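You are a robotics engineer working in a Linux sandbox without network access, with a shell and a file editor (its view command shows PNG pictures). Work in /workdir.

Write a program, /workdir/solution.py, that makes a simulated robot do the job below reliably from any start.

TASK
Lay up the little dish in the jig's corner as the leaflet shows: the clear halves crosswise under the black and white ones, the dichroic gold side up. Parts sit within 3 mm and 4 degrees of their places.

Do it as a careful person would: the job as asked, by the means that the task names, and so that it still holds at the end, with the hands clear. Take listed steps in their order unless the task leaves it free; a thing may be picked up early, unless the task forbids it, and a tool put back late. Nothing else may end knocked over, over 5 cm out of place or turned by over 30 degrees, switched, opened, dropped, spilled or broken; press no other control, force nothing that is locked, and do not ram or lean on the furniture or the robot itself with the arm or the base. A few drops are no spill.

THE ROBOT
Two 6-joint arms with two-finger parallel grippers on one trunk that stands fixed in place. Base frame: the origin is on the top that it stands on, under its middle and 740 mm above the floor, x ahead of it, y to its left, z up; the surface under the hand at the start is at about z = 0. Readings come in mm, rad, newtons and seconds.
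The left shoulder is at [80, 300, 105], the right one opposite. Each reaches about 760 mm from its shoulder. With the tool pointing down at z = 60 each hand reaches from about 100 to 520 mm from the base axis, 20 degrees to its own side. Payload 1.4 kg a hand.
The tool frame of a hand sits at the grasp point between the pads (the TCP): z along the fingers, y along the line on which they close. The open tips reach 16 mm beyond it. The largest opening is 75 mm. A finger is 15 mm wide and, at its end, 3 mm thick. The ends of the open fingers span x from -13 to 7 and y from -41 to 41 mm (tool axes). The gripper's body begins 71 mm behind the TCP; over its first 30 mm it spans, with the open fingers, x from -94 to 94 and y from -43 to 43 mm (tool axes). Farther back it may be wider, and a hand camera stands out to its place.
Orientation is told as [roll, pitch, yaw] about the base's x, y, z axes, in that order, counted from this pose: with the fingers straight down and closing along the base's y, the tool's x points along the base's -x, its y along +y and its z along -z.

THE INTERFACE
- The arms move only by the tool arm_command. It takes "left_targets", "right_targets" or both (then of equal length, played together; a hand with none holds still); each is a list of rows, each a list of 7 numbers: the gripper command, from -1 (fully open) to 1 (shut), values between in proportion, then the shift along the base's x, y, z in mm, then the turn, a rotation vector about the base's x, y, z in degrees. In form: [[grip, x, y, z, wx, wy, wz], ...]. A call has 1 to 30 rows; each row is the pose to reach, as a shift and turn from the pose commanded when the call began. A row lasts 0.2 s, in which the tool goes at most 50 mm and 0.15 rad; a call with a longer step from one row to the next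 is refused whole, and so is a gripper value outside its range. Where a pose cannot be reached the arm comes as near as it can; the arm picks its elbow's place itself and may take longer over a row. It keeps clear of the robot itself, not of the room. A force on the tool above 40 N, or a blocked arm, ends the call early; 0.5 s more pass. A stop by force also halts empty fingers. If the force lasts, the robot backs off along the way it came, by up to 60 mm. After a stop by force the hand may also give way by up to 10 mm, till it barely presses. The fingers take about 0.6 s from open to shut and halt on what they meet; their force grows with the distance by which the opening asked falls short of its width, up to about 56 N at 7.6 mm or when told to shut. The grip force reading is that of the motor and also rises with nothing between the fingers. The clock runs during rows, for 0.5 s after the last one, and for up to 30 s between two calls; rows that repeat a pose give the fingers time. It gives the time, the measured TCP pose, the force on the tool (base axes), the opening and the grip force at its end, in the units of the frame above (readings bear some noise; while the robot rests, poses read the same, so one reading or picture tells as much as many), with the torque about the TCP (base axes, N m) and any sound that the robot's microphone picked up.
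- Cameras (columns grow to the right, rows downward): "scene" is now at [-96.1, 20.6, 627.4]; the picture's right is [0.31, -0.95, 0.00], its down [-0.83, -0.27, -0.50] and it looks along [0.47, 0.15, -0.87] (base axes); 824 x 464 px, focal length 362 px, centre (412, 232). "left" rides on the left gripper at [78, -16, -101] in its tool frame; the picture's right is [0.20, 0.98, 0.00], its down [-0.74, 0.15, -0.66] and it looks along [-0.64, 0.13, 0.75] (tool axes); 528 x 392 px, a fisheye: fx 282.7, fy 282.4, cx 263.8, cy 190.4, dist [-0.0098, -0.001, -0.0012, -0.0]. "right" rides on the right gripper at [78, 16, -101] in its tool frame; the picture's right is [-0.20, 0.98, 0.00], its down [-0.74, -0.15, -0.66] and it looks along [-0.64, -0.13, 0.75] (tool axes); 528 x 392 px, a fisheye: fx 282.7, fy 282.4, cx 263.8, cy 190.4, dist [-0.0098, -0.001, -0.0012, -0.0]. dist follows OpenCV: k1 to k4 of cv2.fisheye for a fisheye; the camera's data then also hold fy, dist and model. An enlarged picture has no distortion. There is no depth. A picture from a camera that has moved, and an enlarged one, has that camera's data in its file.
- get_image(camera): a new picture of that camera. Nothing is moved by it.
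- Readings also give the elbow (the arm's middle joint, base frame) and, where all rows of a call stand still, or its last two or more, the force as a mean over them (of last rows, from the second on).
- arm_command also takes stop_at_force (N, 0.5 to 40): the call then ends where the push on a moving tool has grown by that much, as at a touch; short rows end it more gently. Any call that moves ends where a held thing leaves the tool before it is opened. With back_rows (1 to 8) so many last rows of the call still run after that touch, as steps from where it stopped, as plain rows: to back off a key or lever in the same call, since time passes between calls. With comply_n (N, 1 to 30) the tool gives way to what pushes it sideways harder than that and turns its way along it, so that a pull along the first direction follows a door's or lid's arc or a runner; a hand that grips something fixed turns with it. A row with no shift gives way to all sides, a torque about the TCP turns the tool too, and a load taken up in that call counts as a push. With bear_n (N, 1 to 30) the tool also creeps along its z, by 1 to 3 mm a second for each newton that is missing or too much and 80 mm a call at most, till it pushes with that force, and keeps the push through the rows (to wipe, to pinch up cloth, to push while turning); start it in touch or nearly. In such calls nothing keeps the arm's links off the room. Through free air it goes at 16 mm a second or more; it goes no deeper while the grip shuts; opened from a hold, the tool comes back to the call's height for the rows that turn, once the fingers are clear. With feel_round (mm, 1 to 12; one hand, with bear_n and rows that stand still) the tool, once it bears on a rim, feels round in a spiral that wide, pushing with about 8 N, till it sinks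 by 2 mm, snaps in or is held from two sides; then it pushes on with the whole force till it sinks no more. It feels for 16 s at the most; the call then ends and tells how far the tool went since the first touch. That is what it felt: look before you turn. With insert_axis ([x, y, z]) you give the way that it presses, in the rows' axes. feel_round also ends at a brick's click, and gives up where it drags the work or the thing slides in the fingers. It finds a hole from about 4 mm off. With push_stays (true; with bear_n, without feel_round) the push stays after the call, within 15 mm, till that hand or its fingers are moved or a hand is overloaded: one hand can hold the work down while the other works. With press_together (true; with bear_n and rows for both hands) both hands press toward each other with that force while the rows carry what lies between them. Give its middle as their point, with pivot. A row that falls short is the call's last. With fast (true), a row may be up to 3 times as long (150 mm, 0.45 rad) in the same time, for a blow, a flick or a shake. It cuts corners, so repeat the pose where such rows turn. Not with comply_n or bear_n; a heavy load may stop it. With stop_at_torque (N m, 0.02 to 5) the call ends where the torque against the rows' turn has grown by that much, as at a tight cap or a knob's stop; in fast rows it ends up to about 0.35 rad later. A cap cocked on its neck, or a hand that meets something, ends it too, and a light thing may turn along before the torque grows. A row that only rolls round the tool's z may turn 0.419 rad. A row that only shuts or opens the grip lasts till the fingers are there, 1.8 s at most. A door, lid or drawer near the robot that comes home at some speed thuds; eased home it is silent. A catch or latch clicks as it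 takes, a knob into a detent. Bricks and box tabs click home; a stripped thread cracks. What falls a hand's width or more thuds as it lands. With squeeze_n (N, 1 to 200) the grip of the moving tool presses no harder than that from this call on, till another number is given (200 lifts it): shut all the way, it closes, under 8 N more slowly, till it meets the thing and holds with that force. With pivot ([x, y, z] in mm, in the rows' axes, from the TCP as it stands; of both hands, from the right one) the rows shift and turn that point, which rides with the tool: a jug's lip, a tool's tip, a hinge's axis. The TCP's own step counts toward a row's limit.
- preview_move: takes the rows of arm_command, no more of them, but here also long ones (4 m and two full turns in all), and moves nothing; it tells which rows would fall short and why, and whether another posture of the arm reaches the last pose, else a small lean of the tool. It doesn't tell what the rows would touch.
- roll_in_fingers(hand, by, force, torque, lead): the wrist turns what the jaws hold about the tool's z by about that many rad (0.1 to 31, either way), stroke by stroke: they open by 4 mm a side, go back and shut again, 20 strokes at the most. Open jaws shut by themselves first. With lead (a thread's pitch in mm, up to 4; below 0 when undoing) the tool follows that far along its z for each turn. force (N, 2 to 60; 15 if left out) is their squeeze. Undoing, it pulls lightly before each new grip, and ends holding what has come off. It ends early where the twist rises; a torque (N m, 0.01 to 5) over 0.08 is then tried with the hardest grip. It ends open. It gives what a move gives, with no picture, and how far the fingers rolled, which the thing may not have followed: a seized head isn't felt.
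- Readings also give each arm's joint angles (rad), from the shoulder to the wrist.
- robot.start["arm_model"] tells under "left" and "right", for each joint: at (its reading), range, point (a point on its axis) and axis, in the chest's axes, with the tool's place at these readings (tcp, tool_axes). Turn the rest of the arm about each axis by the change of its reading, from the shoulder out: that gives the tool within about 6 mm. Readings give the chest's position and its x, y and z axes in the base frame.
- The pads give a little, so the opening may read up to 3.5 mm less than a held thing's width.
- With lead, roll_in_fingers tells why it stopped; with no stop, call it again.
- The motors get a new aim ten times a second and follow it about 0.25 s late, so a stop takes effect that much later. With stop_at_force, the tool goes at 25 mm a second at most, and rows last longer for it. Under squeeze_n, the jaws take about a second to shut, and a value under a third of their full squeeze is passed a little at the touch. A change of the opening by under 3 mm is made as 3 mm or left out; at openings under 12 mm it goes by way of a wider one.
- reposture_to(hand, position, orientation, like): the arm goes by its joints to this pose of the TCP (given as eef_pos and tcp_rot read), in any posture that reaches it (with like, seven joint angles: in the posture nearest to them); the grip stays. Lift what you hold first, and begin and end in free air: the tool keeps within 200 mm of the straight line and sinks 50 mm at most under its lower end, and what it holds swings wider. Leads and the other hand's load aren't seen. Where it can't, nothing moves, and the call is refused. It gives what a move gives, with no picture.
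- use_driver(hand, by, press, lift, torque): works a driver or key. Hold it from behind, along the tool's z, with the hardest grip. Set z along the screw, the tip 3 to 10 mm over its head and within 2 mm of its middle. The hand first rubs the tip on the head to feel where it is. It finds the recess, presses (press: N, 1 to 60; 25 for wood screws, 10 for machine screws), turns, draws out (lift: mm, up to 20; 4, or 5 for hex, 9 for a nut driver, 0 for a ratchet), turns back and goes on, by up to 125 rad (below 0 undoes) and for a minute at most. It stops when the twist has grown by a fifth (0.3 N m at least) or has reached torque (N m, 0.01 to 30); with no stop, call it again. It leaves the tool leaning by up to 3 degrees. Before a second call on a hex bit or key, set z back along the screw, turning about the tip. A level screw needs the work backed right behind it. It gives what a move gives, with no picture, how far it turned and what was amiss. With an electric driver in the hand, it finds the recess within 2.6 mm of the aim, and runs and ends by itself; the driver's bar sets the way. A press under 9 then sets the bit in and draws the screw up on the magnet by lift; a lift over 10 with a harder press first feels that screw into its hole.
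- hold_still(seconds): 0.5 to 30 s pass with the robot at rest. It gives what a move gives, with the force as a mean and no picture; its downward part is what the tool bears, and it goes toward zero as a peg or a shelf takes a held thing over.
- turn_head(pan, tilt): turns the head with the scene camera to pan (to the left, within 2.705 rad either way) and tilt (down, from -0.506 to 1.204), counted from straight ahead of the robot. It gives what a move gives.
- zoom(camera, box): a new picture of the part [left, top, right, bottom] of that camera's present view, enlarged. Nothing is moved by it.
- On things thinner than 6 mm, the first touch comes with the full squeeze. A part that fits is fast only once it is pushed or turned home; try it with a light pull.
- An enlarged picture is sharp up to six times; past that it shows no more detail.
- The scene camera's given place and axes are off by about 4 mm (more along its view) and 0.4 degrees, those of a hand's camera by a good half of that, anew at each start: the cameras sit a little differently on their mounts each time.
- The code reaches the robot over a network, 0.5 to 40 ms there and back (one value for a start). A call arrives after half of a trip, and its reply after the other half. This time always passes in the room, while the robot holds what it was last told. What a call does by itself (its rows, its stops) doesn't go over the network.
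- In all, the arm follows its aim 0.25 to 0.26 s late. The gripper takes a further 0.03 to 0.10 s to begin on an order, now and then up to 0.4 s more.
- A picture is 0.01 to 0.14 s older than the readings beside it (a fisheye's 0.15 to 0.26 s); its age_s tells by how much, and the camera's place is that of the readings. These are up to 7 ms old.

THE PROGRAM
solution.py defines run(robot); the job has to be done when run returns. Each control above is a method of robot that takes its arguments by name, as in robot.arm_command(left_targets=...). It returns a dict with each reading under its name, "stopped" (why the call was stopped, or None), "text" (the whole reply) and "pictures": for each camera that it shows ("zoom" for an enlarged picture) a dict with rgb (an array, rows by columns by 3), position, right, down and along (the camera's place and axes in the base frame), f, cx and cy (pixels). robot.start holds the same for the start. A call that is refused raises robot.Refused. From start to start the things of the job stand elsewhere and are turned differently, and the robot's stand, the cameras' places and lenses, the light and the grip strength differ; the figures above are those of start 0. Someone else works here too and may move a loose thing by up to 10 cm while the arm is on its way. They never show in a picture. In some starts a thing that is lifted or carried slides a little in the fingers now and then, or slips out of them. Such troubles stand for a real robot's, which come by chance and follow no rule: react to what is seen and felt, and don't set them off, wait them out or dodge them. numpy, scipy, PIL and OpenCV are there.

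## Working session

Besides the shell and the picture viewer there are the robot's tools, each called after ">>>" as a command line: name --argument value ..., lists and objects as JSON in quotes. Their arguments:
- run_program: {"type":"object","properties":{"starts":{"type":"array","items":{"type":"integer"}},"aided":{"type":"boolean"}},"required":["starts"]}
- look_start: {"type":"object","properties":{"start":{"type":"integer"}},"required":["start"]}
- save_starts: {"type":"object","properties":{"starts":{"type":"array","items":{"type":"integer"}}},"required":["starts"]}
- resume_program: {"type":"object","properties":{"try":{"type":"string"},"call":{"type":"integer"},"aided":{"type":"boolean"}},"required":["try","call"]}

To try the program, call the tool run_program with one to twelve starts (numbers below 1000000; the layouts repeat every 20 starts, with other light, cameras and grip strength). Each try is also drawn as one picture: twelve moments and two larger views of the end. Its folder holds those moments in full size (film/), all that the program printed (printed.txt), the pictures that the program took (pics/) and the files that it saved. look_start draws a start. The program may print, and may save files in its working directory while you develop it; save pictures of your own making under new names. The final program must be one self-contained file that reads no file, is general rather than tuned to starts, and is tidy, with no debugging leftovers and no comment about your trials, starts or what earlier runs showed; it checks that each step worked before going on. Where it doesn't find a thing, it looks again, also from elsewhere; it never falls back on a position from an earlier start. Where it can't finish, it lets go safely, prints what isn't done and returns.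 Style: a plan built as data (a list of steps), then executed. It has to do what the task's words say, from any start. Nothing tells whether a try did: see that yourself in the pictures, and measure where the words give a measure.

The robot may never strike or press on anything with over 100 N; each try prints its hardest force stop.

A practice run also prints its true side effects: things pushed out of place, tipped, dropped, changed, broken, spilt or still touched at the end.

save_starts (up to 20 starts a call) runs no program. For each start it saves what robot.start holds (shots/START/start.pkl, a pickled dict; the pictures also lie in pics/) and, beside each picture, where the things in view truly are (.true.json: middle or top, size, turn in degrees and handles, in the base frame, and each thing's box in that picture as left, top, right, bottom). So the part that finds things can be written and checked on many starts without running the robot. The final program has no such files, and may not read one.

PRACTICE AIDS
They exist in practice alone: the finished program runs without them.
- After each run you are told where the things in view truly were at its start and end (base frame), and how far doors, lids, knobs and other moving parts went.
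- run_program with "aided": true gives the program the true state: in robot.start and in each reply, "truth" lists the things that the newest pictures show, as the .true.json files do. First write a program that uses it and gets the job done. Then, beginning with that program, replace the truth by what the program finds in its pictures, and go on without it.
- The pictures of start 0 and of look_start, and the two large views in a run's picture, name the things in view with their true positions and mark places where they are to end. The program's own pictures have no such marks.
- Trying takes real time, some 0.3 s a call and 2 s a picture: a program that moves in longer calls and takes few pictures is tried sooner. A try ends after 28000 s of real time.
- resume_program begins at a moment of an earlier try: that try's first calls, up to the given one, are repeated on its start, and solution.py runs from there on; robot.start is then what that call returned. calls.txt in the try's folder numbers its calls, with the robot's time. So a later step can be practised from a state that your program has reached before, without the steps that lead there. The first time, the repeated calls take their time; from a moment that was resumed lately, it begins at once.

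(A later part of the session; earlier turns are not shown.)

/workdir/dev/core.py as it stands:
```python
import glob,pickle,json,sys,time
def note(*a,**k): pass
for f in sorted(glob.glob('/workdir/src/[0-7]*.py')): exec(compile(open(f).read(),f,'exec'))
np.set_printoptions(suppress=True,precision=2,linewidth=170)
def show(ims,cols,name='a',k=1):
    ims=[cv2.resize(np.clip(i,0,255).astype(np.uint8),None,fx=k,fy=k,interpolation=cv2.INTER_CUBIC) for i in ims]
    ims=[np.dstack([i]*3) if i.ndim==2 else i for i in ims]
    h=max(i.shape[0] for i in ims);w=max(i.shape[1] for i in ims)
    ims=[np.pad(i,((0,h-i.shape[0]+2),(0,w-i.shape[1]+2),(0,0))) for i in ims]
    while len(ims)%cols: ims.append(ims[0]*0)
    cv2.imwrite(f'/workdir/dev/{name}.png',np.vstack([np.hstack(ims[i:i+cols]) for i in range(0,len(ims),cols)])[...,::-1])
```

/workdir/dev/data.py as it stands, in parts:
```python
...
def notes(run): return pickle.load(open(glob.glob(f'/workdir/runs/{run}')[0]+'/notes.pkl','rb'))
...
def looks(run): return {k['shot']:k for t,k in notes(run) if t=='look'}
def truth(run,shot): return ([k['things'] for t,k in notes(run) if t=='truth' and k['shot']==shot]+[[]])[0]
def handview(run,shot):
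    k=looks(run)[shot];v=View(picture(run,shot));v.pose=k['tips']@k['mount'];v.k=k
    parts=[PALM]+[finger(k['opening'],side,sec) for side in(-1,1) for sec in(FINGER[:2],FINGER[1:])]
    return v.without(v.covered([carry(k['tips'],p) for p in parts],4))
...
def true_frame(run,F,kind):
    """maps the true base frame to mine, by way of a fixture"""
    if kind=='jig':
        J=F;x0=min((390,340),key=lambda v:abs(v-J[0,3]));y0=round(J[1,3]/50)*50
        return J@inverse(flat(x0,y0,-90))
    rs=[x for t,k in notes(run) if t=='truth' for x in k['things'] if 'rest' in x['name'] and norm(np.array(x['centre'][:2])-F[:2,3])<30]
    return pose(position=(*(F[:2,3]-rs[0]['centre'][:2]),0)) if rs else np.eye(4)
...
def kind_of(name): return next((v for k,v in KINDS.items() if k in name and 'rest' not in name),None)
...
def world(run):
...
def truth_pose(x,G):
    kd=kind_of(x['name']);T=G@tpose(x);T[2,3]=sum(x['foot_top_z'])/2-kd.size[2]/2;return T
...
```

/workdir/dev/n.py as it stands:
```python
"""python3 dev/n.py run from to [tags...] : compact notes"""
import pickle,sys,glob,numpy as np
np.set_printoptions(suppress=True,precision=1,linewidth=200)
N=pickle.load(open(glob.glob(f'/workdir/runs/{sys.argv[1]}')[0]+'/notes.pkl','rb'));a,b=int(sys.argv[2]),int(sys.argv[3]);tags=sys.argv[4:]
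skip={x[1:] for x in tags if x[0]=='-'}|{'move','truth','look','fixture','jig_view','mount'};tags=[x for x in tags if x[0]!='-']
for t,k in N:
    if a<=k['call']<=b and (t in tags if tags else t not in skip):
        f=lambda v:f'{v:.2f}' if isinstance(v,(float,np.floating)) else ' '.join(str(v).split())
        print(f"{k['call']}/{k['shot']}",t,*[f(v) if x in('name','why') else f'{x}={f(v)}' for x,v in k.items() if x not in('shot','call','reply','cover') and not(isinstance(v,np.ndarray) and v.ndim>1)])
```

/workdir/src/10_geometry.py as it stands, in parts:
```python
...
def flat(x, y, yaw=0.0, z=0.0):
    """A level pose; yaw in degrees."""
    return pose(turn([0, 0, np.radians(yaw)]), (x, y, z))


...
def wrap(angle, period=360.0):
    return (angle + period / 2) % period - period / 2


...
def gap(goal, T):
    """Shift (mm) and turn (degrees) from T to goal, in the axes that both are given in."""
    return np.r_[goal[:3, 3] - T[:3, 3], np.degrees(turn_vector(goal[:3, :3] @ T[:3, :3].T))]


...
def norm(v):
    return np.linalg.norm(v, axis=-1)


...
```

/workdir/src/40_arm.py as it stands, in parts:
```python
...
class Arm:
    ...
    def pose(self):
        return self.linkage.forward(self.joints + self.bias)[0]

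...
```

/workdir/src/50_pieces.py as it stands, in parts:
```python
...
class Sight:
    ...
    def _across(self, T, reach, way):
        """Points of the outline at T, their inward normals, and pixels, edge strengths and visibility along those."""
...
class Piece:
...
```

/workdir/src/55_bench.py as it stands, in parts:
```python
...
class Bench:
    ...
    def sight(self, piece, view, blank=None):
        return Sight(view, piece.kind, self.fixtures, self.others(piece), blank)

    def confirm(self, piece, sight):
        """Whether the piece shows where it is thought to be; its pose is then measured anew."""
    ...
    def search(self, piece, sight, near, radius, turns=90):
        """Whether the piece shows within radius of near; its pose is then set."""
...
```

>>> run_program --starts '[40,37,23,46,47,21]' --aided true

```text
start 40: the program ran to its end; ended at 382 s after 280 calls; force stops 0; side effects: none; picture: runs/015_start40/film.png
truly, at the start (base frame, mm): clear glass half middle [341.0, 563.0, 21.0], turned -87.0 degrees; clear glass half middle [345.0, 473.0, 21.0], turned -87.0 degrees; black glass half middle [349.0, 383.0, 21.0], turned -87.0 degrees; white glass half middle [175.0, 15.0, 21.0], turned -62.0 degrees; broad dichroic bar middle [240.0, -43.0, 21.0], turned -62.0 degrees; slim dichroic bar middle [187.0, -71.0, 21.0], turned -62.0 degrees; dichroic oblong middle [273.0, -105.0, 21.0], turned -62.0 degrees; little dichroic square middle [220.0, -133.0, 21.0], turned -62.0 degrees; turquoise frit pebble middle [299.0, -155.0, 23.0], turned -62.0 degrees; turquoise frit pebble middle [246.0, -183.0, 23.0], turned -62.0 degrees; ribbed sheet rest middle [345.0, 473.0, 10.0], turned -87.0 degrees; sealed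 aqua frit jar middle [630.0, -220.0, 48.0], turned -102.0 degrees; lay-up leaflet middle [626.0, 140.0, 133.0], turned -79.0 degrees; sealed ivory frit jar middle [660.0, -320.0, 48.0], turned -82.0 degrees; ribbed offcut rest middle [222.0, -73.0, 10.0], turned -62.0 degrees
truly, at the end (base frame, mm): clear glass half middle [313.0, 200.0, 14.0], turned 180.0 degrees; clear glass half middle [365.0, 200.0, 14.0], turned 0.0 degrees; black glass half middle [349.0, 383.0, 21.0], turned -87.0 degrees; white glass half middle [175.0, 15.0, 21.0], turned -62.0 degrees; broad dichroic bar middle [240.0, -43.0, 21.0], turned -62.0 degrees; slim dichroic bar middle [187.0, -71.0, 21.0], turned -62.0 degrees; dichroic oblong middle [273.0, -105.0, 21.0], turned -62.0 degrees; little dichroic square middle [220.0, -133.0, 21.0], turned -62.0 degrees; turquoise frit pebble middle [299.0, -155.0, 23.0], turned -62.0 degrees; turquoise frit pebble middle [246.0, -183.0, 23.0], turned -62.0 degrees; ribbed sheet rest middle [345.0, 473.0, 10.0], turned -87.0 degrees; ribbed offcut rest middle [222.0, -73.0, 10.0], turned -62.0 degrees; sealed aqua frit jar middle [630.0, -220.0, 48.0], turned -102.0 degrees; sealed ivory frit jar middle [660.0, -320.0, 48.0], turned -82.0 degrees; lay-up leaflet middle [626.0, 140.0, 133.0], turned -79.0 degrees
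Starting over with this step: the black half isn't where it was.
Starting over with this step: the black half isn't where it was.
Starting over with this step: the black half isn't where it was.
Starting over with this step: the black half isn't where it was.
Starting over with this step: the black half isn't where it was.
Starting over with this step: the black half isn't where it was.
Starting over with this step: the black half isn't where it was.
Starting over with this step: the black half isn't where it was.
Starting over with this step: the black half isn't where it was.
Starting over with this step: the black half isn't where it was.
Starting over with this step: the black half isn't where it was.
Starting over with this step: the black half isn't where it was.
Not in place: black half, white half, broad bar, slim bar, oblong, square, pebble, pebble.

start 37: the program ran to its end; ended at 393 s after 286 calls; force stops 0; side effects: none; picture: runs/015_start37/film.png
truly, at the start (base frame, mm): clear glass half middle [347.0, 519.0, 21.0], turned -74.0 degrees; clear glass half middle [372.0, 432.0, 21.0], turned -74.0 degrees; black glass half middle [398.0, 346.0, 21.0], turned -74.0 degrees; white glass half middle [259.0, -43.0, 21.0], turned -99.0 degrees; broad dichroic bar middle [276.0, -128.0, 21.0], turned -99.0 degrees; slim dichroic bar middle [217.0, -119.0, 21.0], turned -99.0 degrees; dichroic oblong middle [266.0, -197.0, 21.0], turned -99.0 degrees; little dichroic square middle [206.0, -188.0, 21.0], turned -99.0 degrees; turquoise frit pebble middle [257.0, -253.0, 23.0], turned -99.0 degrees; turquoise frit pebble middle [198.0, -244.0, 23.0], turned -99.0 degrees; ribbed sheet rest middle [372.0, 432.0, 10.0],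 turned -74.0 degrees; sealed aqua frit jar middle [630.0, -270.0, 48.0], turned -102.0 degrees; ribbed offcut rest middle [244.0, -141.0, 10.0], turned -99.0 degrees; lay-up leaflet middle [627.0, 180.0, 133.0], turned -83.0 degrees; sealed ivory frit jar middle [660.0, -370.0, 48.0], turned -82.0 degrees
truly, at the end (base frame, mm): clear glass half middle [315.0, 150.0, 14.0], turned 180.0 degrees; clear glass half middle [365.0, 150.0, 14.0], turned 180.0 degrees; black glass half middle [398.0, 346.0, 21.0], turned -74.0 degrees; white glass half middle [259.0, -43.0, 21.0], turned -99.0 degrees; broad dichroic bar middle [276.0, -128.0, 21.0], turned -99.0 degrees; slim dichroic bar middle [217.0, -119.0, 21.0], turned -99.0 degrees; dichroic oblong middle [266.0, -197.0, 21.0], turned -99.0 degrees; little dichroic square middle [206.0, -188.0, 21.0], turned -99.0 degrees; turquoise frit pebble middle [257.0, -253.0, 23.0], turned -99.0 degrees; turquoise frit pebble middle [198.0, -244.0, 23.0], turned -99.0 degrees; ribbed sheet rest middle [372.0, 432.0, 10.0], turned -74.0 degrees; ribbed offcut rest middle [244.0, -141.0, 10.0], turned -99.0 degrees; sealed aqua frit jar middle [630.0, -270.0, 48.0], turned -102.0 degrees; lay-up leaflet middle [627.0, 180.0, 133.0], turned -83.0 degrees; sealed ivory frit jar middle [660.0, -370.0, 48.0], turned -82.0 degrees
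Starting over with this step: the black half isn't where it was.
Starting over with this step: the black half isn't where it was.
Starting over with this step: the black half isn't where it was.
Starting over with this step: the black half isn't where it was.
Starting over with this step: the black half isn't where it was.
Starting over with this step: the black half isn't where it was.
Starting over with this step: the black half isn't where it was.
Starting over with this step: the black half isn't where it was.
Starting over with this step: the black half isn't where it was.
Starting over with this step: the black half isn't where it was.
Starting over with this step: the black half isn't where it was.
Starting over with this step: the black half isn't where it was.
Not in place: black half, white half, broad bar, slim bar, oblong, square, pebble, pebble.

start 23: the program ran to its end; ended at 397 s after 288 calls; force stops 0; side effects: none; picture: runs/015_start23/film.png
truly, at the start (base frame, mm): clear glass half middle [299.0, 592.0, 21.0], turned -78.0 degrees; clear glass half middle [318.0, 505.0, 21.0], turned -78.0 degrees; black glass half middle [338.0, 417.0, 21.0], turned -78.0 degrees; white glass half middle [176.0, 61.0, 21.0], turned -64.0 degrees; broad dichroic bar middle [239.0, 0.0, 21.0], turned -64.0 degrees; slim dichroic bar middle [185.0, -26.0, 21.0], turned -64.0 degrees; dichroic oblong middle [269.0, -63.0, 21.0], turned -64.0 degrees; little dichroic square middle [215.0, -89.0, 21.0], turned -64.0 degrees; turquoise frit pebble middle [293.0, -114.0, 23.0], turned -64.0 degrees; turquoise frit pebble middle [239.0, -140.0, 23.0], turned -64.0 degrees; lay-up leaflet middle [590.0, 283.0, 133.0], turned -80.0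 degrees; ribbed sheet rest middle [318.0, 505.0, 10.0], turned -78.0 degrees; sealed aqua frit jar middle [630.0, -220.0, 48.0], turned -102.0 degrees; sealed ivory frit jar middle [660.0, -320.0, 48.0], turned -82.0 degrees; ribbed offcut rest middle [220.0, -29.0, 10.0], turned -64.0 degrees
truly, at the end (base frame, mm): clear glass half middle [315.0, 200.0, 14.0], turned -180.0 degrees; clear glass half middle [365.0, 200.0, 14.0], turned 0.0 degrees; black glass half middle [338.0, 417.0, 21.0], turned -78.0 degrees; white glass half middle [176.0, 61.0, 21.0], turned -64.0 degrees; broad dichroic bar middle [239.0, 0.0, 21.0], turned -64.0 degrees; slim dichroic bar middle [185.0, -26.0, 21.0], turned -64.0 degrees; dichroic oblong middle [269.0, -63.0, 21.0], turned -64.0 degrees; little dichroic square middle [215.0, -89.0, 21.0], turned -64.0 degrees; turquoise frit pebble middle [293.0, -114.0, 23.0], turned -64.0 degrees; turquoise frit pebble middle [239.0, -140.0, 23.0], turned -64.0 degrees; ribbed sheet rest middle [318.0, 505.0, 10.0], turned -78.0 degrees; lay-up leaflet middle [590.0, 283.0, 133.0], turned -80.0 degrees; ribbed offcut rest middle [220.0, -29.0, 10.0], turned -64.0 degrees; sealed aqua frit jar middle [630.0, -220.0, 48.0], turned -102.0 degrees; sealed ivory frit jar middle [660.0, -320.0, 48.0], turned -82.0 degrees
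Starting over with this step: the clear half slipped out of the fingers.
Starting over with this step: the black half isn't where it was.
Starting over with this step: the black half isn't where it was.
Starting over with this step: the black half isn't where it was.
Starting over with this step: the black half isn't where it was.
Starting over with this step: the black half isn't where it was.
Starting over with this step: the black half isn't where it was.
Starting over with this step: the black half isn't where it was.
Starting over with this step: the black half isn't where it was.
Starting over with this step: the black half isn't where it was.
Starting over with this step: the black half isn't where it was.
Starting over with this step: the black half isn't where it was.
Starting over with this step: the black half isn't where it was.
Not in place: black half, white half, broad bar, slim bar, oblong, square, pebble, pebble.

start 46: the program ran to its end; ended at 381 s after 275 calls; force stops 0; side effects: none; picture: runs/015_start46/film.png
truly, at the start (base frame, mm): clear glass half middle [237.0, 393.0, 21.0], turned -86.0 degrees; clear glass half middle [243.0, 303.0, 21.0], turned -86.0 degrees; black glass half middle [249.0, 213.0, 21.0], turned -86.0 degrees; white glass half middle [290.0, -153.0, 21.0], turned -71.0 degrees; broad dichroic bar middle [345.0, -221.0, 21.0], turned -71.0 degrees; slim dichroic bar middle [289.0, -241.0, 21.0], turned -71.0 degrees; dichroic oblong middle [368.0, -287.0, 21.0], turned -71.0 degrees; little dichroic square middle [312.0, -307.0, 21.0], turned -71.0 degrees; turquoise frit pebble middle [387.0, -340.0, 23.0], turned -71.0 degrees; turquoise frit pebble middle [330.0, -359.0, 23.0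], turned -71.0 degrees; ribbed offcut rest middle [323.0, -248.0, 10.0], turned -71.0 degrees; lay-up leaflet middle [525.0, 164.0, 133.0], turned -86.0 degrees; ribbed sheet rest middle [243.0, 303.0, 10.0], turned -86.0 degrees; sealed aqua frit jar middle [580.0, -370.0, 48.0], turned -102.0 degrees; sealed ivory frit jar middle [610.0, -470.0, 48.0], turned -82.0 degrees
truly, at the end (base frame, mm): clear glass half middle [265.0, 49.0, 14.0], turned -180.0 degrees; clear glass half middle [315.0, 50.0, 14.0], turned -180.0 degrees; black glass half middle [249.0, 213.0, 21.0], turned -86.0 degrees; white glass half middle [290.0, -153.0, 21.0], turned -71.0 degrees; broad dichroic bar middle [345.0, -221.0, 21.0], turned -71.0 degrees; slim dichroic bar middle [289.0, -241.0, 21.0], turned -71.0 degrees; dichroic oblong middle [368.0, -287.0, 21.0], turned -71.0 degrees; little dichroic square middle [312.0, -307.0, 21.0], turned -71.0 degrees; turquoise frit pebble middle [387.0, -340.0, 23.0], turned -71.0 degrees; turquoise frit pebble middle [330.0, -359.0, 23.0], turned -71.0 degrees; ribbed sheet rest middle [243.0, 303.0, 10.0], turned -86.0 degrees; ribbed offcut rest middle [323.0, -248.0, 10.0], turned -71.0 degrees; lay-up leaflet middle [525.0, 164.0, 133.0], turned -86.0 degrees; sealed aqua frit jar middle [580.0, -370.0, 48.0], turned -102.0 degrees; sealed ivory frit jar middle [610.0, -470.0, 48.0], turned -82.0 degrees
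Starting over with this step: the black half isn't where it was.
Starting over with this step: the black half isn't where it was.
Starting over with this step: the black half isn't where it was.
Starting over with this step: the black half isn't where it was.
Starting over with this step: the black half isn't where it was.
Starting over with this step: the black half isn't where it was.
Starting over with this step: the black half isn't where it was.
Starting over with this step: the black half isn't where it was.
Starting over with this step: the black half isn't where it was.
Starting over with this step: the black half isn't where it was.
Starting over with this step: the black half isn't where it was.
Starting over with this step: the black half isn't where it was.
Not in place: black half, white half, broad bar, slim bar, oblong, square, pebble, pebble.

start 47: the program ran to its end; ended at 676 s after 447 calls; force stops 0; side effects: none; picture: runs/015_start47/film.png
truly, at the start (base frame, mm): clear glass half middle [227.0, 8.0, 21.0], turned -118.0 degrees; clear glass half middle [186.0, -72.0, 21.0], turned -118.0 degrees; black glass half middle [144.0, -151.0, 21.0], turned -118.0 degrees; white glass half middle [324.0, -437.0, 21.0], turned -109.0 degrees; broad dichroic bar middle [326.0, -525.0, 21.0], turned -109.0 degrees; slim dichroic bar middle [269.0, -505.0, 21.0], turned -109.0 degrees; dichroic oblong middle [303.0, -591.0, 21.0], turned -109.0 degrees; little dichroic square middle [246.0, -571.0, 21.0], turned -109.0 degrees; turquoise frit pebble middle [285.0, -644.0, 23.0], turned -109.0 degrees; turquoise frit pebble middle [228.0, -624.0, 23.0], turned -109.0 degrees; ribbed offcut rest middle [291.0, -532.0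, 10.0], turned -109.0 degrees; ribbed sheet rest middle [186.0, -72.0, 10.0], turned -118.0 degrees
truly, at the end (base frame, mm): clear glass half middle [312.0, -200.0, 14.0], turned 0.0 degrees; clear glass half middle [365.0, -200.0, 14.0], turned 180.0 degrees; black glass half middle [144.0, -151.0, 21.0], turned -118.0 degrees; white glass half middle [324.0, -437.0, 21.0], turned -109.0 degrees; broad dichroic bar middle [326.0, -525.0, 21.0], turned -109.0 degrees; slim dichroic bar middle [269.0, -505.0, 21.0], turned -109.0 degrees; dichroic oblong middle [303.0, -591.0, 21.0], turned -109.0 degrees; little dichroic square middle [246.0, -571.0, 21.0], turned -109.0 degrees; turquoise frit pebble middle [285.0, -644.0, 23.0], turned -109.0 degrees; turquoise frit pebble middle [228.0, -624.0, 23.0], turned -109.0 degrees; ribbed offcut rest middle [291.0, -532.0, 10.0], turned -109.0 degrees; ribbed sheet rest middle [186.0, -72.0, 10.0], turned -118.0 degrees; lay-up leaflet middle [594.0, -148.0, 133.0], turned -100.0 degrees
Starting over with this step: the black half isn't where it was.
Starting over with this step: the black half isn't where it was.
Starting over with this step: the black half isn't where it was.
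Starting over with this step: the black half isn't where it was.
Starting over with this step: the black half isn't where it was.
Starting over with this step: the black half isn't where it was.
Starting over with this step: the black half isn't where it was.
Starting over with this step: the black half isn't where it was.
Starting over with this step: the black half isn't where it was.
Starting over with this step: the black half isn't where it was.
Starting over with this step: the black half isn't where it was.
Starting over with this step: the black half isn't where it was.
Not in place: black half, white half, broad bar, slim bar, oblong, square, pebble, pebble.

start 21: the program ran to its end; ended at 356 s after 256 calls; force stops 0; side effects: none; picture: runs/015_start21/film.png
truly, at the start (base frame, mm): clear glass half middle [318.0, 377.0, 21.0], turned -84.0 degrees; clear glass half middle [327.0, 287.0, 21.0], turned -84.0 degrees; black glass half middle [337.0, 198.0, 21.0], turned -84.0 degrees; white glass half middle [281.0, -171.0, 21.0], turned -66.0 degrees; broad dichroic bar middle [342.0, -234.0, 21.0], turned -66.0 degrees; slim dichroic bar middle [287.0, -259.0, 21.0], turned -66.0 degrees; dichroic oblong middle [371.0, -298.0, 21.0], turned -66.0 degrees; little dichroic square middle [316.0, -322.0, 21.0], turned -66.0 degrees; turquoise frit pebble middle [394.0, -349.0, 23.0], turned -66.0 degrees; turquoise frit pebble middle [339.0, -373.0, 23.0], turned -66.0 degrees; ribbed sheet rest middle [327.0, 287.0, 10.0], turned -84.0 degrees; ribbed offcut rest middle [322.0, -263.0, 10.0], turned -66.0 degrees; sealed aqua frit jar middle [630.0, -370.0, 48.0], turned -102.0 degrees; sealed ivory frit jar middle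 [660.0, -470.0, 48.0], turned -82.0 degrees; lay-up leaflet middle [607.0, 8.0, 133.0], turned -106.0 degrees
truly, at the end (base frame, mm): clear glass half middle [315.0, 50.0, 14.0], turned 180.0 degrees; clear glass half middle [365.0, 50.0, 14.0], turned -180.0 degrees; black glass half middle [337.0, 198.0, 21.0], turned -84.0 degrees; white glass half middle [281.0, -171.0, 21.0], turned -66.0 degrees; broad dichroic bar middle [342.0, -234.0, 21.0], turned -66.0 degrees; slim dichroic bar middle [287.0, -259.0, 21.0], turned -66.0 degrees; dichroic oblong middle [371.0, -298.0, 21.0], turned -66.0 degrees; little dichroic square middle [316.0, -322.0, 21.0], turned -66.0 degrees; turquoise frit pebble middle [339.0, -373.0, 23.0], turned -66.0 degrees; ribbed sheet rest middle [327.0, 287.0, 10.0], turned -84.0 degrees; ribbed offcut rest middle [322.0, -263.0, 10.0], turned -66.0 degrees; sealed aqua frit jar middle [630.0, -370.0, 48.0], turned -102.0 degrees; sealed ivory frit jar middle [660.0, -470.0, 48.0], turned -82.0 degrees
Starting over with this step: the black half isn't where it was.
Starting over with this step: the black half isn't where it was.
Starting over with this step: the black half isn't where it was.
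Starting over with this step: the black half isn't where it was.
Starting over with this step: the black half isn't where it was.
Starting over with this step: the black half isn't where it was.
Starting over with this step: the black half isn't where it was.
Starting over with this step: the black half isn't where it was.
Starting over with this step: the black half isn't where it was.
Starting over with this step: the black half isn't where it was.
Starting over with this step: the black half isn't where it was.
Starting over with this step: the black half isn't where it was.
Not in place: black half, white half, broad bar, slim bar, oblong, square, pebble, pebble.
```

```bash
cd /workdir && python3 dev/n.py 015_start21 0 135 | cut -c1-220; cat dev/t17.py dev/t18.py dev/t27.py
```

```text
8/6 search white half radius=85 pro=0.45 contra=0.55 at=[283.4 272.1 19. ] yaw=-83.51 tilt=0.00
8/6 search clear half radius=85 pro=0.77 contra=0.00 at=[314.5 379.2 19. ] yaw=6.56 tilt=0.10
8/6 search clear half radius=85 pro=0.76 contra=0.01 at=[325.1 289.4 19. ] yaw=6.80 tilt=0.05
9/7 search white half radius=85 pro=0.39 contra=0.61 at=[ 396.1 -393.4 12.9] yaw=-24.52 tilt=14.28
9/7 search broad bar radius=85 pro=0.99 contra=0.01 at=[ 344. -232. 19.] yaw=-65.21 tilt=0.01
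9/7 search slim bar radius=85 pro=1.00 contra=0.00 at=[ 289.4 -257.2 19. ] yaw=-65.45 tilt=0.00
9/7 search oblong radius=85 pro=0.99 contra=0.01 at=[ 373.2 -295.7 19. ] yaw=-65.33 tilt=0.01
9/7 search square radius=85 pro=1.00 contra=0.00 at=[ 318.7 -320.9 19. ] yaw=24.58 tilt=0.00
9/7 search pebble radius=85 pro=1.00 contra=0.00 at=[ 397.5 -347.3 19. ] yaw=-0.00 tilt=0.00
9/7 search pebble radius=85 pro=1.00 contra=0.00 at=[ 342.9 -372.5 19. ] yaw=-0.00 tilt=0.00
10/8 search black half radius=85 pro=1.00 contra=0.00 at=[332.9 199.7 19. ] yaw=6.62 tilt=0.02
10/8 search white half radius=85 pro=0.46 contra=0.54 at=[309.6 249.7 21. ] yaw=7.55 tilt=4.82
11/9 search white half radius=85 pro=0.94 contra=0.06 at=[ 282.2 -170.3 19. ] yaw=24.77 tilt=0.08
12/10 state errors=[]
12/10 grasp clear half side=left shift=0 angle=0 gap=8.00 lean=0 at=[325.1 289.4 19. ] to=[356.2 46.1 12. ]
16/11 confirm clear half pro=0.74 contra=0.01 d=[ 0.3 -3.1 0. -0. -0. -0.2]
19/12 confirm clear half pro=0.72 contra=0.01 d=[0. 0. 0. 0. 0. 0.]
19/12 steer k=1.00 off=[ 0.3 0.1 -0.8 -0.5 -0.2 0.2] strain=1.39
21/13 steer k=1.00 off=[ 0.6 0.5 -0.3 -0.2 0.1 -0.1] strain=-0.26
23/13 gripped clear half opening=49.40 off=[-0.7 0.8 2.5] tips=-3.28
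26/14 load clear half pro=0.42 contra=0.01 d=[ 0.2 0. 0. -0. -0. 0.1]
28/15 load clear half pro=0.37 contra=0.12 d=[ 0.6 0.2 0. -0. 2.6 0.1]
28/15 steer k=1.00 off=[-2.5 -3.3 -0.2 2.7 -0.4 -0.5] strain=0.06
30/16 load clear half pro=0.38 contra=0.02 d=[-0.7 -0. 0. 0. 0.3 0. ]
30/16 steer k=1.10 off=[ 0.9 0.7 -1.8 0.6 -0.2 0.1] strain=-2.10
32/17 steer k=1.00 off=[ 0.7 0.2 1.3 0. -0.3 -0.3] strain=1.05
34/18 steer k=1.10 off=[ 0.1 0.6 0.5 -0.3 -0. 0.1] strain=1.74
35/18 released clear half at=[ 55.8 -34.3 18. ] tips=14.69
39/19 confirm clear half pro=1.00 contra=0.00 d=[0. 0. 0. 0. 0. 0.]
39/19 state errors=[('cle', 5.4, 8.9, 0.1)]
44/21 steer k=1.00 off=[ 0.4 0.1 1.9 -0.2 -0.1 0.1] strain=1.99
46/22 steer k=1.00 off=[ 0.1 0.8 0.3 0.2 0.2 -0. ] strain=0.52
47/22 pushed clear half side=left way=8.88 tips=11.50 want=45.61 got=45.40 yielded=2.24
56/24 steer k=1.00 off=[ 0.6 0.5 0.8 -0.2 0.2 0.1] strain=1.40
58/25 steer k=1.00 off=[ 0.9 0.6 -0.1 0. -0. 0.2] strain=-0.06
59/25 pushed clear half side=left way=5.36 tips=11.21 want=37.48 got=37.80 yielded=2.80
64/26 confirm clear half pro=0.46 contra=0.00 d=[0. 0. 0. 0. 0. 0.]
64/26 state errors=[('cle', 0.0, 0.0, 0.0)]
64/26 grasp clear half side=left shift=0 angle=0 gap=8.00 lean=0 at=[314.5 379.2 19. ] to=[306.2 45.7 12. ]
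67/27 confirm clear half pro=0.74 contra=0.05 d=[ 0.3 -3. 0. -0.1 -0. -0.2]
70/28 confirm clear half pro=0.56 contra=0.14 d=[0. 0. 0. 0. 0. 0.]
70/28 search clear half radius=12 pro=0.64 contra=0.08 at=[314.3 375.2 19. ] yaw=4.69 tilt=0.00
70/28 steer k=1.00 off=[-2.4 1.2 -0.1 0.2 0. 1.3] strain=1.45
72/29 confirm clear half pro=0.62 contra=0.11 d=[0. 0. 0. 0. 0. 0.]
72/29 steer k=1.10 off=[-1.8 -1.5 -0.9 0.1 0.3 0.6] strain=0.84
75/30 steer k=1.00 off=[ 1. -0.8 -0.4 -0. 0. -0.3] strain=1.92
77/31 steer k=1.10 off=[ 0.9 -0.9 -0.3 -0.1 0.2 -0.3] strain=1.54
79/31 gripped clear half opening=49.80 off=[ 0.3 -0.7 1.4] tips=-2.21
82/32 load clear half pro=0.57 contra=0.01 d=[-0.6 -0.3 0. 0. 0. -0.2]
84/33 load clear half pro=0.56 contra=0.01 d=[ 0.2 -0. 0.1 0. 0.9 0. ]
84/33 steer k=1.00 off=[-2.7 -1.3 0.5 1. 0.1 -0.4] strain=0.66
86/34 load clear half pro=0.55 contra=0.02 d=[-0.1 0. -0. 0. 0.1 -0. ]
86/34 steer k=1.10 off=[-0.1 0.1 -0.5 0.4 0.1 0.1] strain=0.34
88/35 steer k=1.00 off=[ 0.2 0.9 0.6 0.1 -0. 0. ] strain=0.48
89/35 released clear half at=[ 55.5 -84.2 16.8] tips=14.00
93/36 confirm clear half pro=1.00 contra=0.00 d=[0. 0. 0. 0. 0. 0.]
93/36 confirm clear half pro=0.46 contra=0.00 d=[0. 0. 0. 0. 0. 0.]
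93/36 state errors=[('cle', 0.0, 0.0, 0.0), ('cle', 5.1, 8.8, 0.0)]
99/38 steer k=1.00 off=[-0.2 -0.4 -0.2 -0.1 0. -0.2] strain=0.52
101/39 steer k=1.00 off=[ 0.1 -0.8 -0.3 -0.1 -0. 0.2] strain=-0.52
102/39 pushed clear half side=left way=8.82 tips=11.60 want=45.39 got=45.40 yielded=2.26
112/41 steer k=1.00 off=[ 1.5 1.2 -1.8 0.2 0.1 0.1] strain=0.69
114/42 steer k=1.00 off=[-0.7 -0.3 0.2 -0. -0. -0.2] strain=0.02
115/42 pushed clear half side=left way=5.10 tips=12.15 want=38.77 got=38.40 yielded=2.65
120/43 confirm clear half pro=0.46 contra=0.00 d=[0. 0. 0. 0. 0. 0.]
120/43 confirm clear half pro=0.12 contra=0.00 d=[0. 0. 0. 0. 0. 0.]
120/43 state errors=[('cle', 0.0, 0.0, 0.0), ('cle', 0.0, 0.0, 0.0)]
120/43 grasp black half side=left shift=0 angle=0 gap=8.00 lean=0 at=[332.9 199.7 19. ] to=[334. 67.9 15. ]
123/44 confirm black half pro=0.60 contra=0.40 d=[ 3.8 -2. -0. 0. 0. -0.2]
123/44 search black half radius=12 pro=0.61 contra=0.39 at=[336.7 197.5 19. ] yaw=6.11 tilt=0.01
123/44 TROUBLE the black half isn't where it was
129/49 search black half radius=85 pro=1.00 contra=0.00 at=[332.7 199.7 19. ] yaw=6.65 tilt=0.01
130/50 confirm clear half pro=0.46 contra=0.00 d=[0. 0. 0. 0. 0. 0.]
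130/50 confirm clear half pro=0.12 contra=0.00 d=[0. 0. 0. 0. 0. 0.]
130/50 state errors=[('cle', 0.0, 0.0, 0.0), ('cle', 0.0, 0.0, 0.0)]
130/50 grasp black half side=left shift=0 angle=0 gap=8.00 lean=0 at=[332.7 199.7 19. ] to=[334. 67.9 15. ]
133/51 confirm black half pro=0.61 contra=0.39 d=[ 1.1 -2.6 -0. 0. -0. -0.7]
133/51 search black half radius=12 pro=0.77 contra=0.23 at=[336.6 197.7 19. ] yaw=6.10 tilt=0.01
133/51 TROUBLE the black half isn't where it was
exec(open('/workdir/dev/data.py').read())
# first views of the rests: every kind, wide search
for run in [os.path.basename(d) for d in sorted(glob.glob('runs/011_*'))][:int(sys.argv[1])]:
    F=fixtures(run);blocks=[b for f in F for b in f.blocks()];t0=time.time()
    for t,k in notes(run):
        if t!='first' or k['name']!='rest': continue
        v=View(picture(run,k['shot']));R=k['fixture'];G=true_frame(run,R,'rest');out=[]
        for nm,kind in KINDS.items():
            got=Sight(v,kind,F).find(blocks,raised(R,19),130,90)
            tr=[G@tpose(x) for x in truth(run,k['shot']) if kind_of(x['name']) is kind and norm(np.array(x['centre'][:2])-R[:2,3])<130]
            s='';used=[]
            for U in tr:
                m=[(sc,T) for sc,T in got if norm(T[:2,3]-U[:2,3])<12]
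                s+=f' {m[0][0]:.2f}{err(m[0][1],U,kind)[:4].round(1)}' if m else ' MISSED'
            fp=[sc for sc,T in got if all(norm(T[:2,3]-U[:2,3])>=12 for U in tr)]
            if tr or (fp and fp[0]>0): out.append(nm+s+(f' fp={fp[0]:.2f}' if fp and fp[0]>0 else ''))
        print(run,' | '.join(out).replace('  ',' '))
    print(round(time.time()-t0,1),'s')
exec(open('/workdir/dev/data.py').read())
for run in sys.argv[1:]:
    F=world(run);bl=blank_of(run);blocks=[b for f in F for b in f.blocks()];prev=[]
    for t,k in notes(run):
        if t=='dropped': at=k['at']
        if t!='dropzoom': continue
        v=View(picture(run,k['shot']));G=true_frame(run,k['near'],k['kind']);kind=KINDS[k['name']]
        tr=sorted([x for x in truth(run,k['shot']) if kind_of(x['name']) is kind and all(norm(np.array(x['centre'][:2])-T[:2,3])>8 for kk,T in prev if kk is kind)],key=lambda x:norm(np.array(x['centre'][:2])-at[:2]))
        if not tr: print('gone',k['name']);continue
        x=tr[0];U=truth_pose(x,G)
        S=Sight(v,kind,F,[carry(T,slab(kk.size)) for kk,T in prev if kk is not CLEAR],bl)
        got=S.find(blocks+[(T,kk.size) for kk,T in prev],flat(*at[:2],0,14),110,90)
        got=[g for g in got if all(norm(gap(g[1],T)[:2])>8 or abs(wrap(yaw_of(g[1])-yaw_of(T),180))>8 for kk,T in prev if kk is kind)]
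        print(run[4:],k['shot'],k['name'],'z',U[2,3],'tilt',x['tilt'],*[f"| {np.round(S.votes(T),2)} {err(T,U,kind).round(0)}" for sc,T in got[:2]])
        m=[T for sc,T in got if norm(T[:2,3]-U[:2,3])<8];prev.append((kind,m[0] if m else U))
"""replays the jig inspections of a run from the truth: errors by kind"""
exec(open('/workdir/dev/data.py').read())
class FB(Bench):
    def __init__(s,F,P): s.fixtures,s.pieces=F,P
R={};rng=np.random.default_rng(0);log=[]
def note(t,**k): log.append((t,k))
for d in sorted(glob.glob('runs/'+sys.argv[1])):
    run=os.path.basename(d);F=world(run);jv=[k['shot'] for t,k in notes(run) if t=='jig_view'];bl=anyview(run,jv[0]);G=true_frame(run,F[0].pose,'jig')@flat(-.4,-.4)
    for s in jv[1::int(sys.argv[2])]:
        v=anyview(run,s);P=[Piece(kind_of(x['name']),truth_pose(x,G)) for x in truth(run,s) if kind_of(x['name']) and not x['tilt']]
        P=[p for p in P if F[0].distance(p.pose[:3,3])<0];b=FB(F,P)
        for p in P: p.pose[2,3]=round(p.pose[2,3]/3)*3
        for p in P:
            if p.kind==CLEAR and any(o.lies_on(p) for o in b.others(p)): R.setdefault('covered',[]).append(b.sight(p,v,bl).votes(p.pose));continue
            U=p.pose;S=b.sight(p,v,bl)
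            for mode in('near','off9')[:1+(p.kind.is_half)]:
                p.pose=U@flat(*rng.normal(0,1,3)) if mode=='near' else U@flat(rng.choice([-9,9]),0)
                log.clear();ok=b.confirm(p,S);ok2=ok or b.search(p,S,p.pose,25);e=gap(inverse(F[0].pose)@p.pose,inverse(F[0].pose)@U)
                if not ok2 or norm(e[:2])>1.6: print(run,s,p.kind.name,mode,ok,ok2,e.round(1),[(round(k['pro'],2),round(k['contra'],2)) for t,k in log])
                R.setdefault(p.kind.name+' '+mode,[]).append((ok,log[-1][1]['pro'],log[-1][1]['contra'],*e[[0,1,5]]))
            p.pose=U
for k,a in sorted(R.items()):
    a=np.array(a,float)
    if k=='covered': print(k,len(a),a.max(0));continue
    print(k,len(a),'confirmed %.2f minpro %.2f maxcontra %.2f'%(a[:,0].mean(),a[:,1].min(),a[:,2].max()),'mean',a[:,3:].mean(0),'sd',a[:,3:].std(0))
```

```bash
cd /workdir && cat > dev/t29.py <<'E'
"""replays the hand-camera measures at picks: python3 dev/t29.py '01[35]_*' [kind]"""
exec(open('/workdir/dev/data.py').read())
class FB(Bench):
    def __init__(s,F,P): s.fixtures,s.pieces=F,P
R={};rng=np.random.default_rng(0);log=[];ims=[]
def note(t,**k): log.append((t,k))
for d in sorted(glob.glob('runs/'+sys.argv[1])):
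    run=os.path.basename(d);F=world(run);L=looks(run);done=set();cnt={}
    for t,k in notes(run):
        if t!='confirm' or k['shot'] not in L or k['shot'] in done or (len(sys.argv)>2 and sys.argv[2] not in k['name']): continue
        s=k['shot'];done.add(s);v=handview(run,s);kind=kind_of(k['name']);cnt[kind]=cnt.get(kind,0)+1
        if cnt[kind]>4: continue
        G=true_frame(run,L[s]['fixture'],L[s]['name'])
        P=[Piece(kind_of(x['name']),truth_pose(x,G)) for x in truth(run,s) if kind_of(x['name']) and not x['tilt']]
        c=[p for p in P if p.kind==kind and norm(p.pose[:2,3]-k['pose'][:2,3])<15]
        if not c: continue
        p=c[0];U=p.pose;b=FB(F,P);p.pose=U@flat(*rng.normal(0,2,2),rng.normal());S=b.sight(p,v)
        log.clear();ok=b.confirm(p,S);ok2=ok or b.search(p,S,p.pose,12,12);e=gap(p.pose,U);e[5]=wrap(e[5],kind.period)*(not kind.is_round)
        if not ok or norm(e[:2])>2.2:
            print(run,s,kind.name,'z %.0f'%(L[s]['tips'][2,3]-U[2,3]),ok,ok2,e.round(1),[(round(float(k['pro']),2),round(float(k['contra']),2)) for t,k in log])
            im=np.clip(v.rgb*1.8,0,255).astype(np.uint8).copy();pts,px,inw,off,st,seen=S._across(log[0][1]['pose'],6,S.way);m=len(off)//2
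            for q,a,sn in zip(px,st[:,m-1:m+2].max(1),seen[:,m]):
                if sn: cv2.circle(im,tuple(int(x) for x in q),1,(0,255,0) if a>.8 else (255,0,0),-1)
            ims.append(im)
        R.setdefault(kind.name,[]).append((ok,ok2,log[0][1]['pro'],log[0][1]['contra'],*e[[0,1,5]]))
for k,a in sorted(R.items()):
    a=np.array(a,float)
    print(k,len(a),'confirmed %.2f found %.2f minpro %.2f maxcontra %.2f'%(a[:,0].mean(),a[:,1].mean(),a[:,2].min(),a[:,3].max()),'mean',a[:,4:].mean(0),'sd',a[:,4:].std(0))
if ims: show(ims[::max(1,len(ims)//6)][:6],3)
E
python3 dev/t29.py '01[35]_*' | cut -c1-200; grep -h gripped runs/015_*/notes.txt
```

```text
013_start20 44 black half z 50 False False [-4.6 -0.7  0.   0.   0.  -1.2] [(0.38, 0.62), (0.56, 0.27)]
013_start20 45 black half z 14 False False [-1.4 -1.2  0.   0.   0.  -0.3] [(0.6, 0.4), (0.61, 0.39)]
013_start27 30 clear half z 54 False True [ 0.9 -0.8  0.  -0.  -0.  -0.2] [(0.5, 0.26), (0.54, 0.23)]
013_start27 55 black half z 55 False False [3.1 0.1 0.  0.  0.  0.3] [(0.62, 0.38), (0.62, 0.38)]
013_start27 56 black half z 16 False False [0.8 2.9 0.  0.  0.  2. ] [(0.48, 0.52), (0.49, 0.51)]
013_start27 70 white half z 49 False False [4.3 1.3 0.  0.  0.  0.4] [(0.68, 0.32), (0.69, 0.31)]
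013_start27 71 white half z 13 False False [-2.3  0.8  0.   0.   0.   0.7] [(0.58, 0.42), (0.58, 0.42)]
013_start32 64 black half z 64 False False [-2.7  0.8  0.   0.   0.  -0.8] [(0.55, 0.45), (0.55, 0.45)]
013_start32 65 black half z 13 False False [-2.4  1.5  0.   0.   0.  -0.6] [(0.63, 0.37), (0.58, 0.26)]
013_start32 66 black half z 15 False False [-2.7 -1.2  0.   0.   0.   0.3] [(0.6, 0.4), (0.61, 0.39)]
013_start32 80 white half z 56 False True [ 0.3  2.5 -0.   0.   0.   0.8] [(0.79, 0.21), (0.79, 0.21)]
013_start32 81 white half z 13 False False [2.3 2.7 0.  0.  0.  1.2] [(0.56, 0.44), (0.57, 0.43)]
013_start32 96 broad bar z 48 False True [ 1.1 -3.2 -0.   0.  -0.   0.7] [(0.63, 0.37), (1.0, 0.0)]
013_start32 133 oblong z 52 False True [  0.8 -10.4  -0.    0.    0.   -0.4] [(0.38, 0.62), (1.0, 0.0)]
013_start32 134 oblong z 13 False True [  0.7 -12.   -0.   -0.    0.   -0.8] [(0.0, 1.0), (0.99, 0.01)]
013_start32 172 pebble z 13 True True [ 2.5  0.8  0.   0.  -0.   0. ] [(1.0, 0.0)]
015_start21 27 clear half z 65 True True [-2.5 -1.2  0.   0.   0.   1.4] [(0.76, 0.02)]
015_start21 28 clear half z 13 False True [-1.3 -2.1 -0.  -0.   0.   0.4] [(0.42, 0.28), (0.64, 0.09)]
015_start21 44 black half z 57 False False [ 1.2 -0.3  0.   0.   0.   0.6] [(0.6, 0.4), (0.6, 0.4)]
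015_start21 51 black half z 47 False False [ 0.1 -1.1  0.   0.   0.  -0.9] [(0.77, 0.23), (0.77, 0.23)]
015_start21 58 black half z 49 False False [ 6.1  0.5  0.   0.   0.  -2. ] [(0.74, 0.26), (0.75, 0.25)]
015_start21 65 black half z 49 False False [-1.4  1.2  0.   0.   0.  -0.5] [(0.64, 0.36), (0.64, 0.36)]
015_start23 53 black half z 51 False False [-3.4  1.7  0.   0.   0.   1.6] [(0.65, 0.35), (0.65, 0.35)]
015_start23 60 black half z 49 False False [-2.  -2.8  0.   0.   0.  -1.8] [(0.65, 0.35), (0.66, 0.34)]
015_start23 67 black half z 48 False False [-0.6 -6.5  0.   0.   0.  -1.1] [(0.75, 0.25), (0.76, 0.24)]
015_start23 74 black half z 49 False False [ 2.7 -0.1  0.   0.   0.   0.9] [(0.63, 0.37), (0.62, 0.38)]
015_start37 30 clear half z 13 True True [-1.3 -2.2 -0.  -0.  -0.   0.8] [(0.72, 0.01)]
015_start37 51 black half z 53 False True [ 0.3  0.3 -0.  -0.   0.   0.5] [(0.83, 0.17), (0.83, 0.17)]
015_start37 52 black half z 15 False False [-2.9  4.1  0.   0.   0.  -0.7] [(0.6, 0.4), (0.6, 0.4)]
015_start37 59 black half z 48 False False [-0.3 -2.3  0.   0.   0.  -0.3] [(0.58, 0.42), (0.58, 0.42)]
015_start37 66 black half z 50 False False [-0.4  1.5  0.   0.   0.  -0.6] [(0.71, 0.29), (0.71, 0.29)]
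015_start40 13 clear half z 15 False True [-0.5  0.6  0.   0.   0.  -1.3] [(0.47, 0.17), (0.69, 0.0)]
015_start40 46 black half z 52 False False [ 2.8  1.1  0.   0.   0.  -0.4] [(0.44, 0.56), (0.44, 0.56)]
015_start40 53 black half z 49 False True [ 0.7  0.6 -0.  -0.   0.  -0.5] [(0.77, 0.23), (0.77, 0.23)]
015_start40 54 black half z 15 False False [ 0.3 -2.1  0.   0.   0.  -1. ] [(0.65, 0.35), (0.65, 0.35)]
015_start40 61 black half z 47 False True [ 0.9  0.7 -0.  -0.   0.  -0.3] [(0.81, 0.19), (0.81, 0.19)]
015_start46 51 black half z 58 False False [-7.6 -0.   0.   0.   0.  -0. ] [(0.45, 0.55), (0.62, 0.38)]
015_start46 58 black half z 49 False False [-0.2 -1.3  0.   0.   0.   0.1] [(0.67, 0.33), (0.66, 0.34)]
015_start46 65 black half z 50 False False [ 0.9 -0.5  0.   0.   0.  -0.5] [(0.66, 0.34), (0.66, 0.34)]
015_start46 72 black half z 51 False False [ 2.6 -2.   0.   0.   0.   1. ] [(0.73, 0.27), (0.73, 0.27)]
015_start47 96 black half z 54 False False [-0.6  0.5  0.   0.   0.  -0.3] [(0.64, 0.36), (0.64, 0.36)]
015_start47 103 black half z 49 False False [-0.9 -2.9  0.   0.   0.   0.6] [(0.61, 0.39), (0.61, 0.39)]
015_start47 110 black half z 49 False False [-0.1  0.8  0.   0.   0.  -0.3] [(0.59, 0.41), (0.61, 0.39)]
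015_start47 117 black half z 49 False False [-0.4 -2.2  0.   0.   0.   1.2] [(0.63, 0.37), (0.64, 0.36)]
black half 32 confirmed 0.03 found 0.12 minpro 0.38 maxcontra 0.62 mean [-0.36 -0.29 -0.16] sd [2.49 1.93 0.88]
broad bar 8 confirmed 0.88 found 1.00 minpro 0.63 maxcontra 0.37 mean [ 0.14 -1.1   0.31] sd [0.81 1.04 0.43]
clear half 36 confirmed 0.92 found 1.00 minpro 0.42 maxcontra 0.28 mean [-0.53 -0.08  0.11] sd [0.74 0.78 0.75]
oblong 7 confirmed 0.71 found 1.00 minpro 0.00 maxcontra 1.00 mean [ 0.16 -3.31 -0.49] sd [0.75 5.03 1.26]
pebble 8 confirmed 1.00 found 1.00 minpro 1.00 maxcontra 0.00 mean [0.76 0.11 0.  ] sd [0.82 0.36 0.  ]
slim bar 6 confirmed 1.00 found 1.00 minpro 1.00 maxcontra 0.00 mean [-0.61  0.27  0.25] sd [0.6  0.47 0.47]
square 8 confirmed 1.00 found 1.00 minpro 1.00 maxcontra 0.00 mean [-0.02 -0.89 -0.13] sd [0.55 0.73 0.68]
white half 8 confirmed 0.50 found 0.62 minpro 0.56 maxcontra 0.44 mean [0.83 0.77 0.29] sd [1.75 1.18 0.53]
23 gripped name=clear half opening=49.40 off=[-0.7  0.8  2.5] tips=-3.28
79 gripped name=clear half opening=49.80 off=[ 0.3 -0.7  1.4] tips=-2.21
28 gripped name=clear half opening=49.20 off=[-0.1  0.5  0. ] tips=-0.80
51 gripped name=clear half opening=49.50 off=[-0.1  0.1  1.2] tips=-2.00
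102 gripped name=clear half opening=49.40 off=[-0.6  1.   0.4] tips=-1.22
30 gripped name=clear half opening=49.30 off=[ 0.2 -1.   0.7] tips=-1.54
82 gripped name=clear half opening=49.40 off=[1.5 0.8 1.5] tips=-2.34
26 gripped name=clear half opening=49.40 off=[0.4 0.6 1.9] tips=-2.65
82 gripped name=clear half opening=49.40 off=[-0.1  0.5  1.3] tips=-2.07
22 gripped name=clear half opening=49.40 off=[-0.4  0.7  0.7] tips=-1.52
104 gripped name=clear half opening=49.40 off=[ 1.5 -0.9  0.7] tips=-1.47
33 gripped name=clear half opening=49.20 off=[ 0.3  0.7 -1.7] tips=0.88
192 gripped name=clear half opening=49.50 off=[-0.5 -0.4  1.9] tips=-2.71
```

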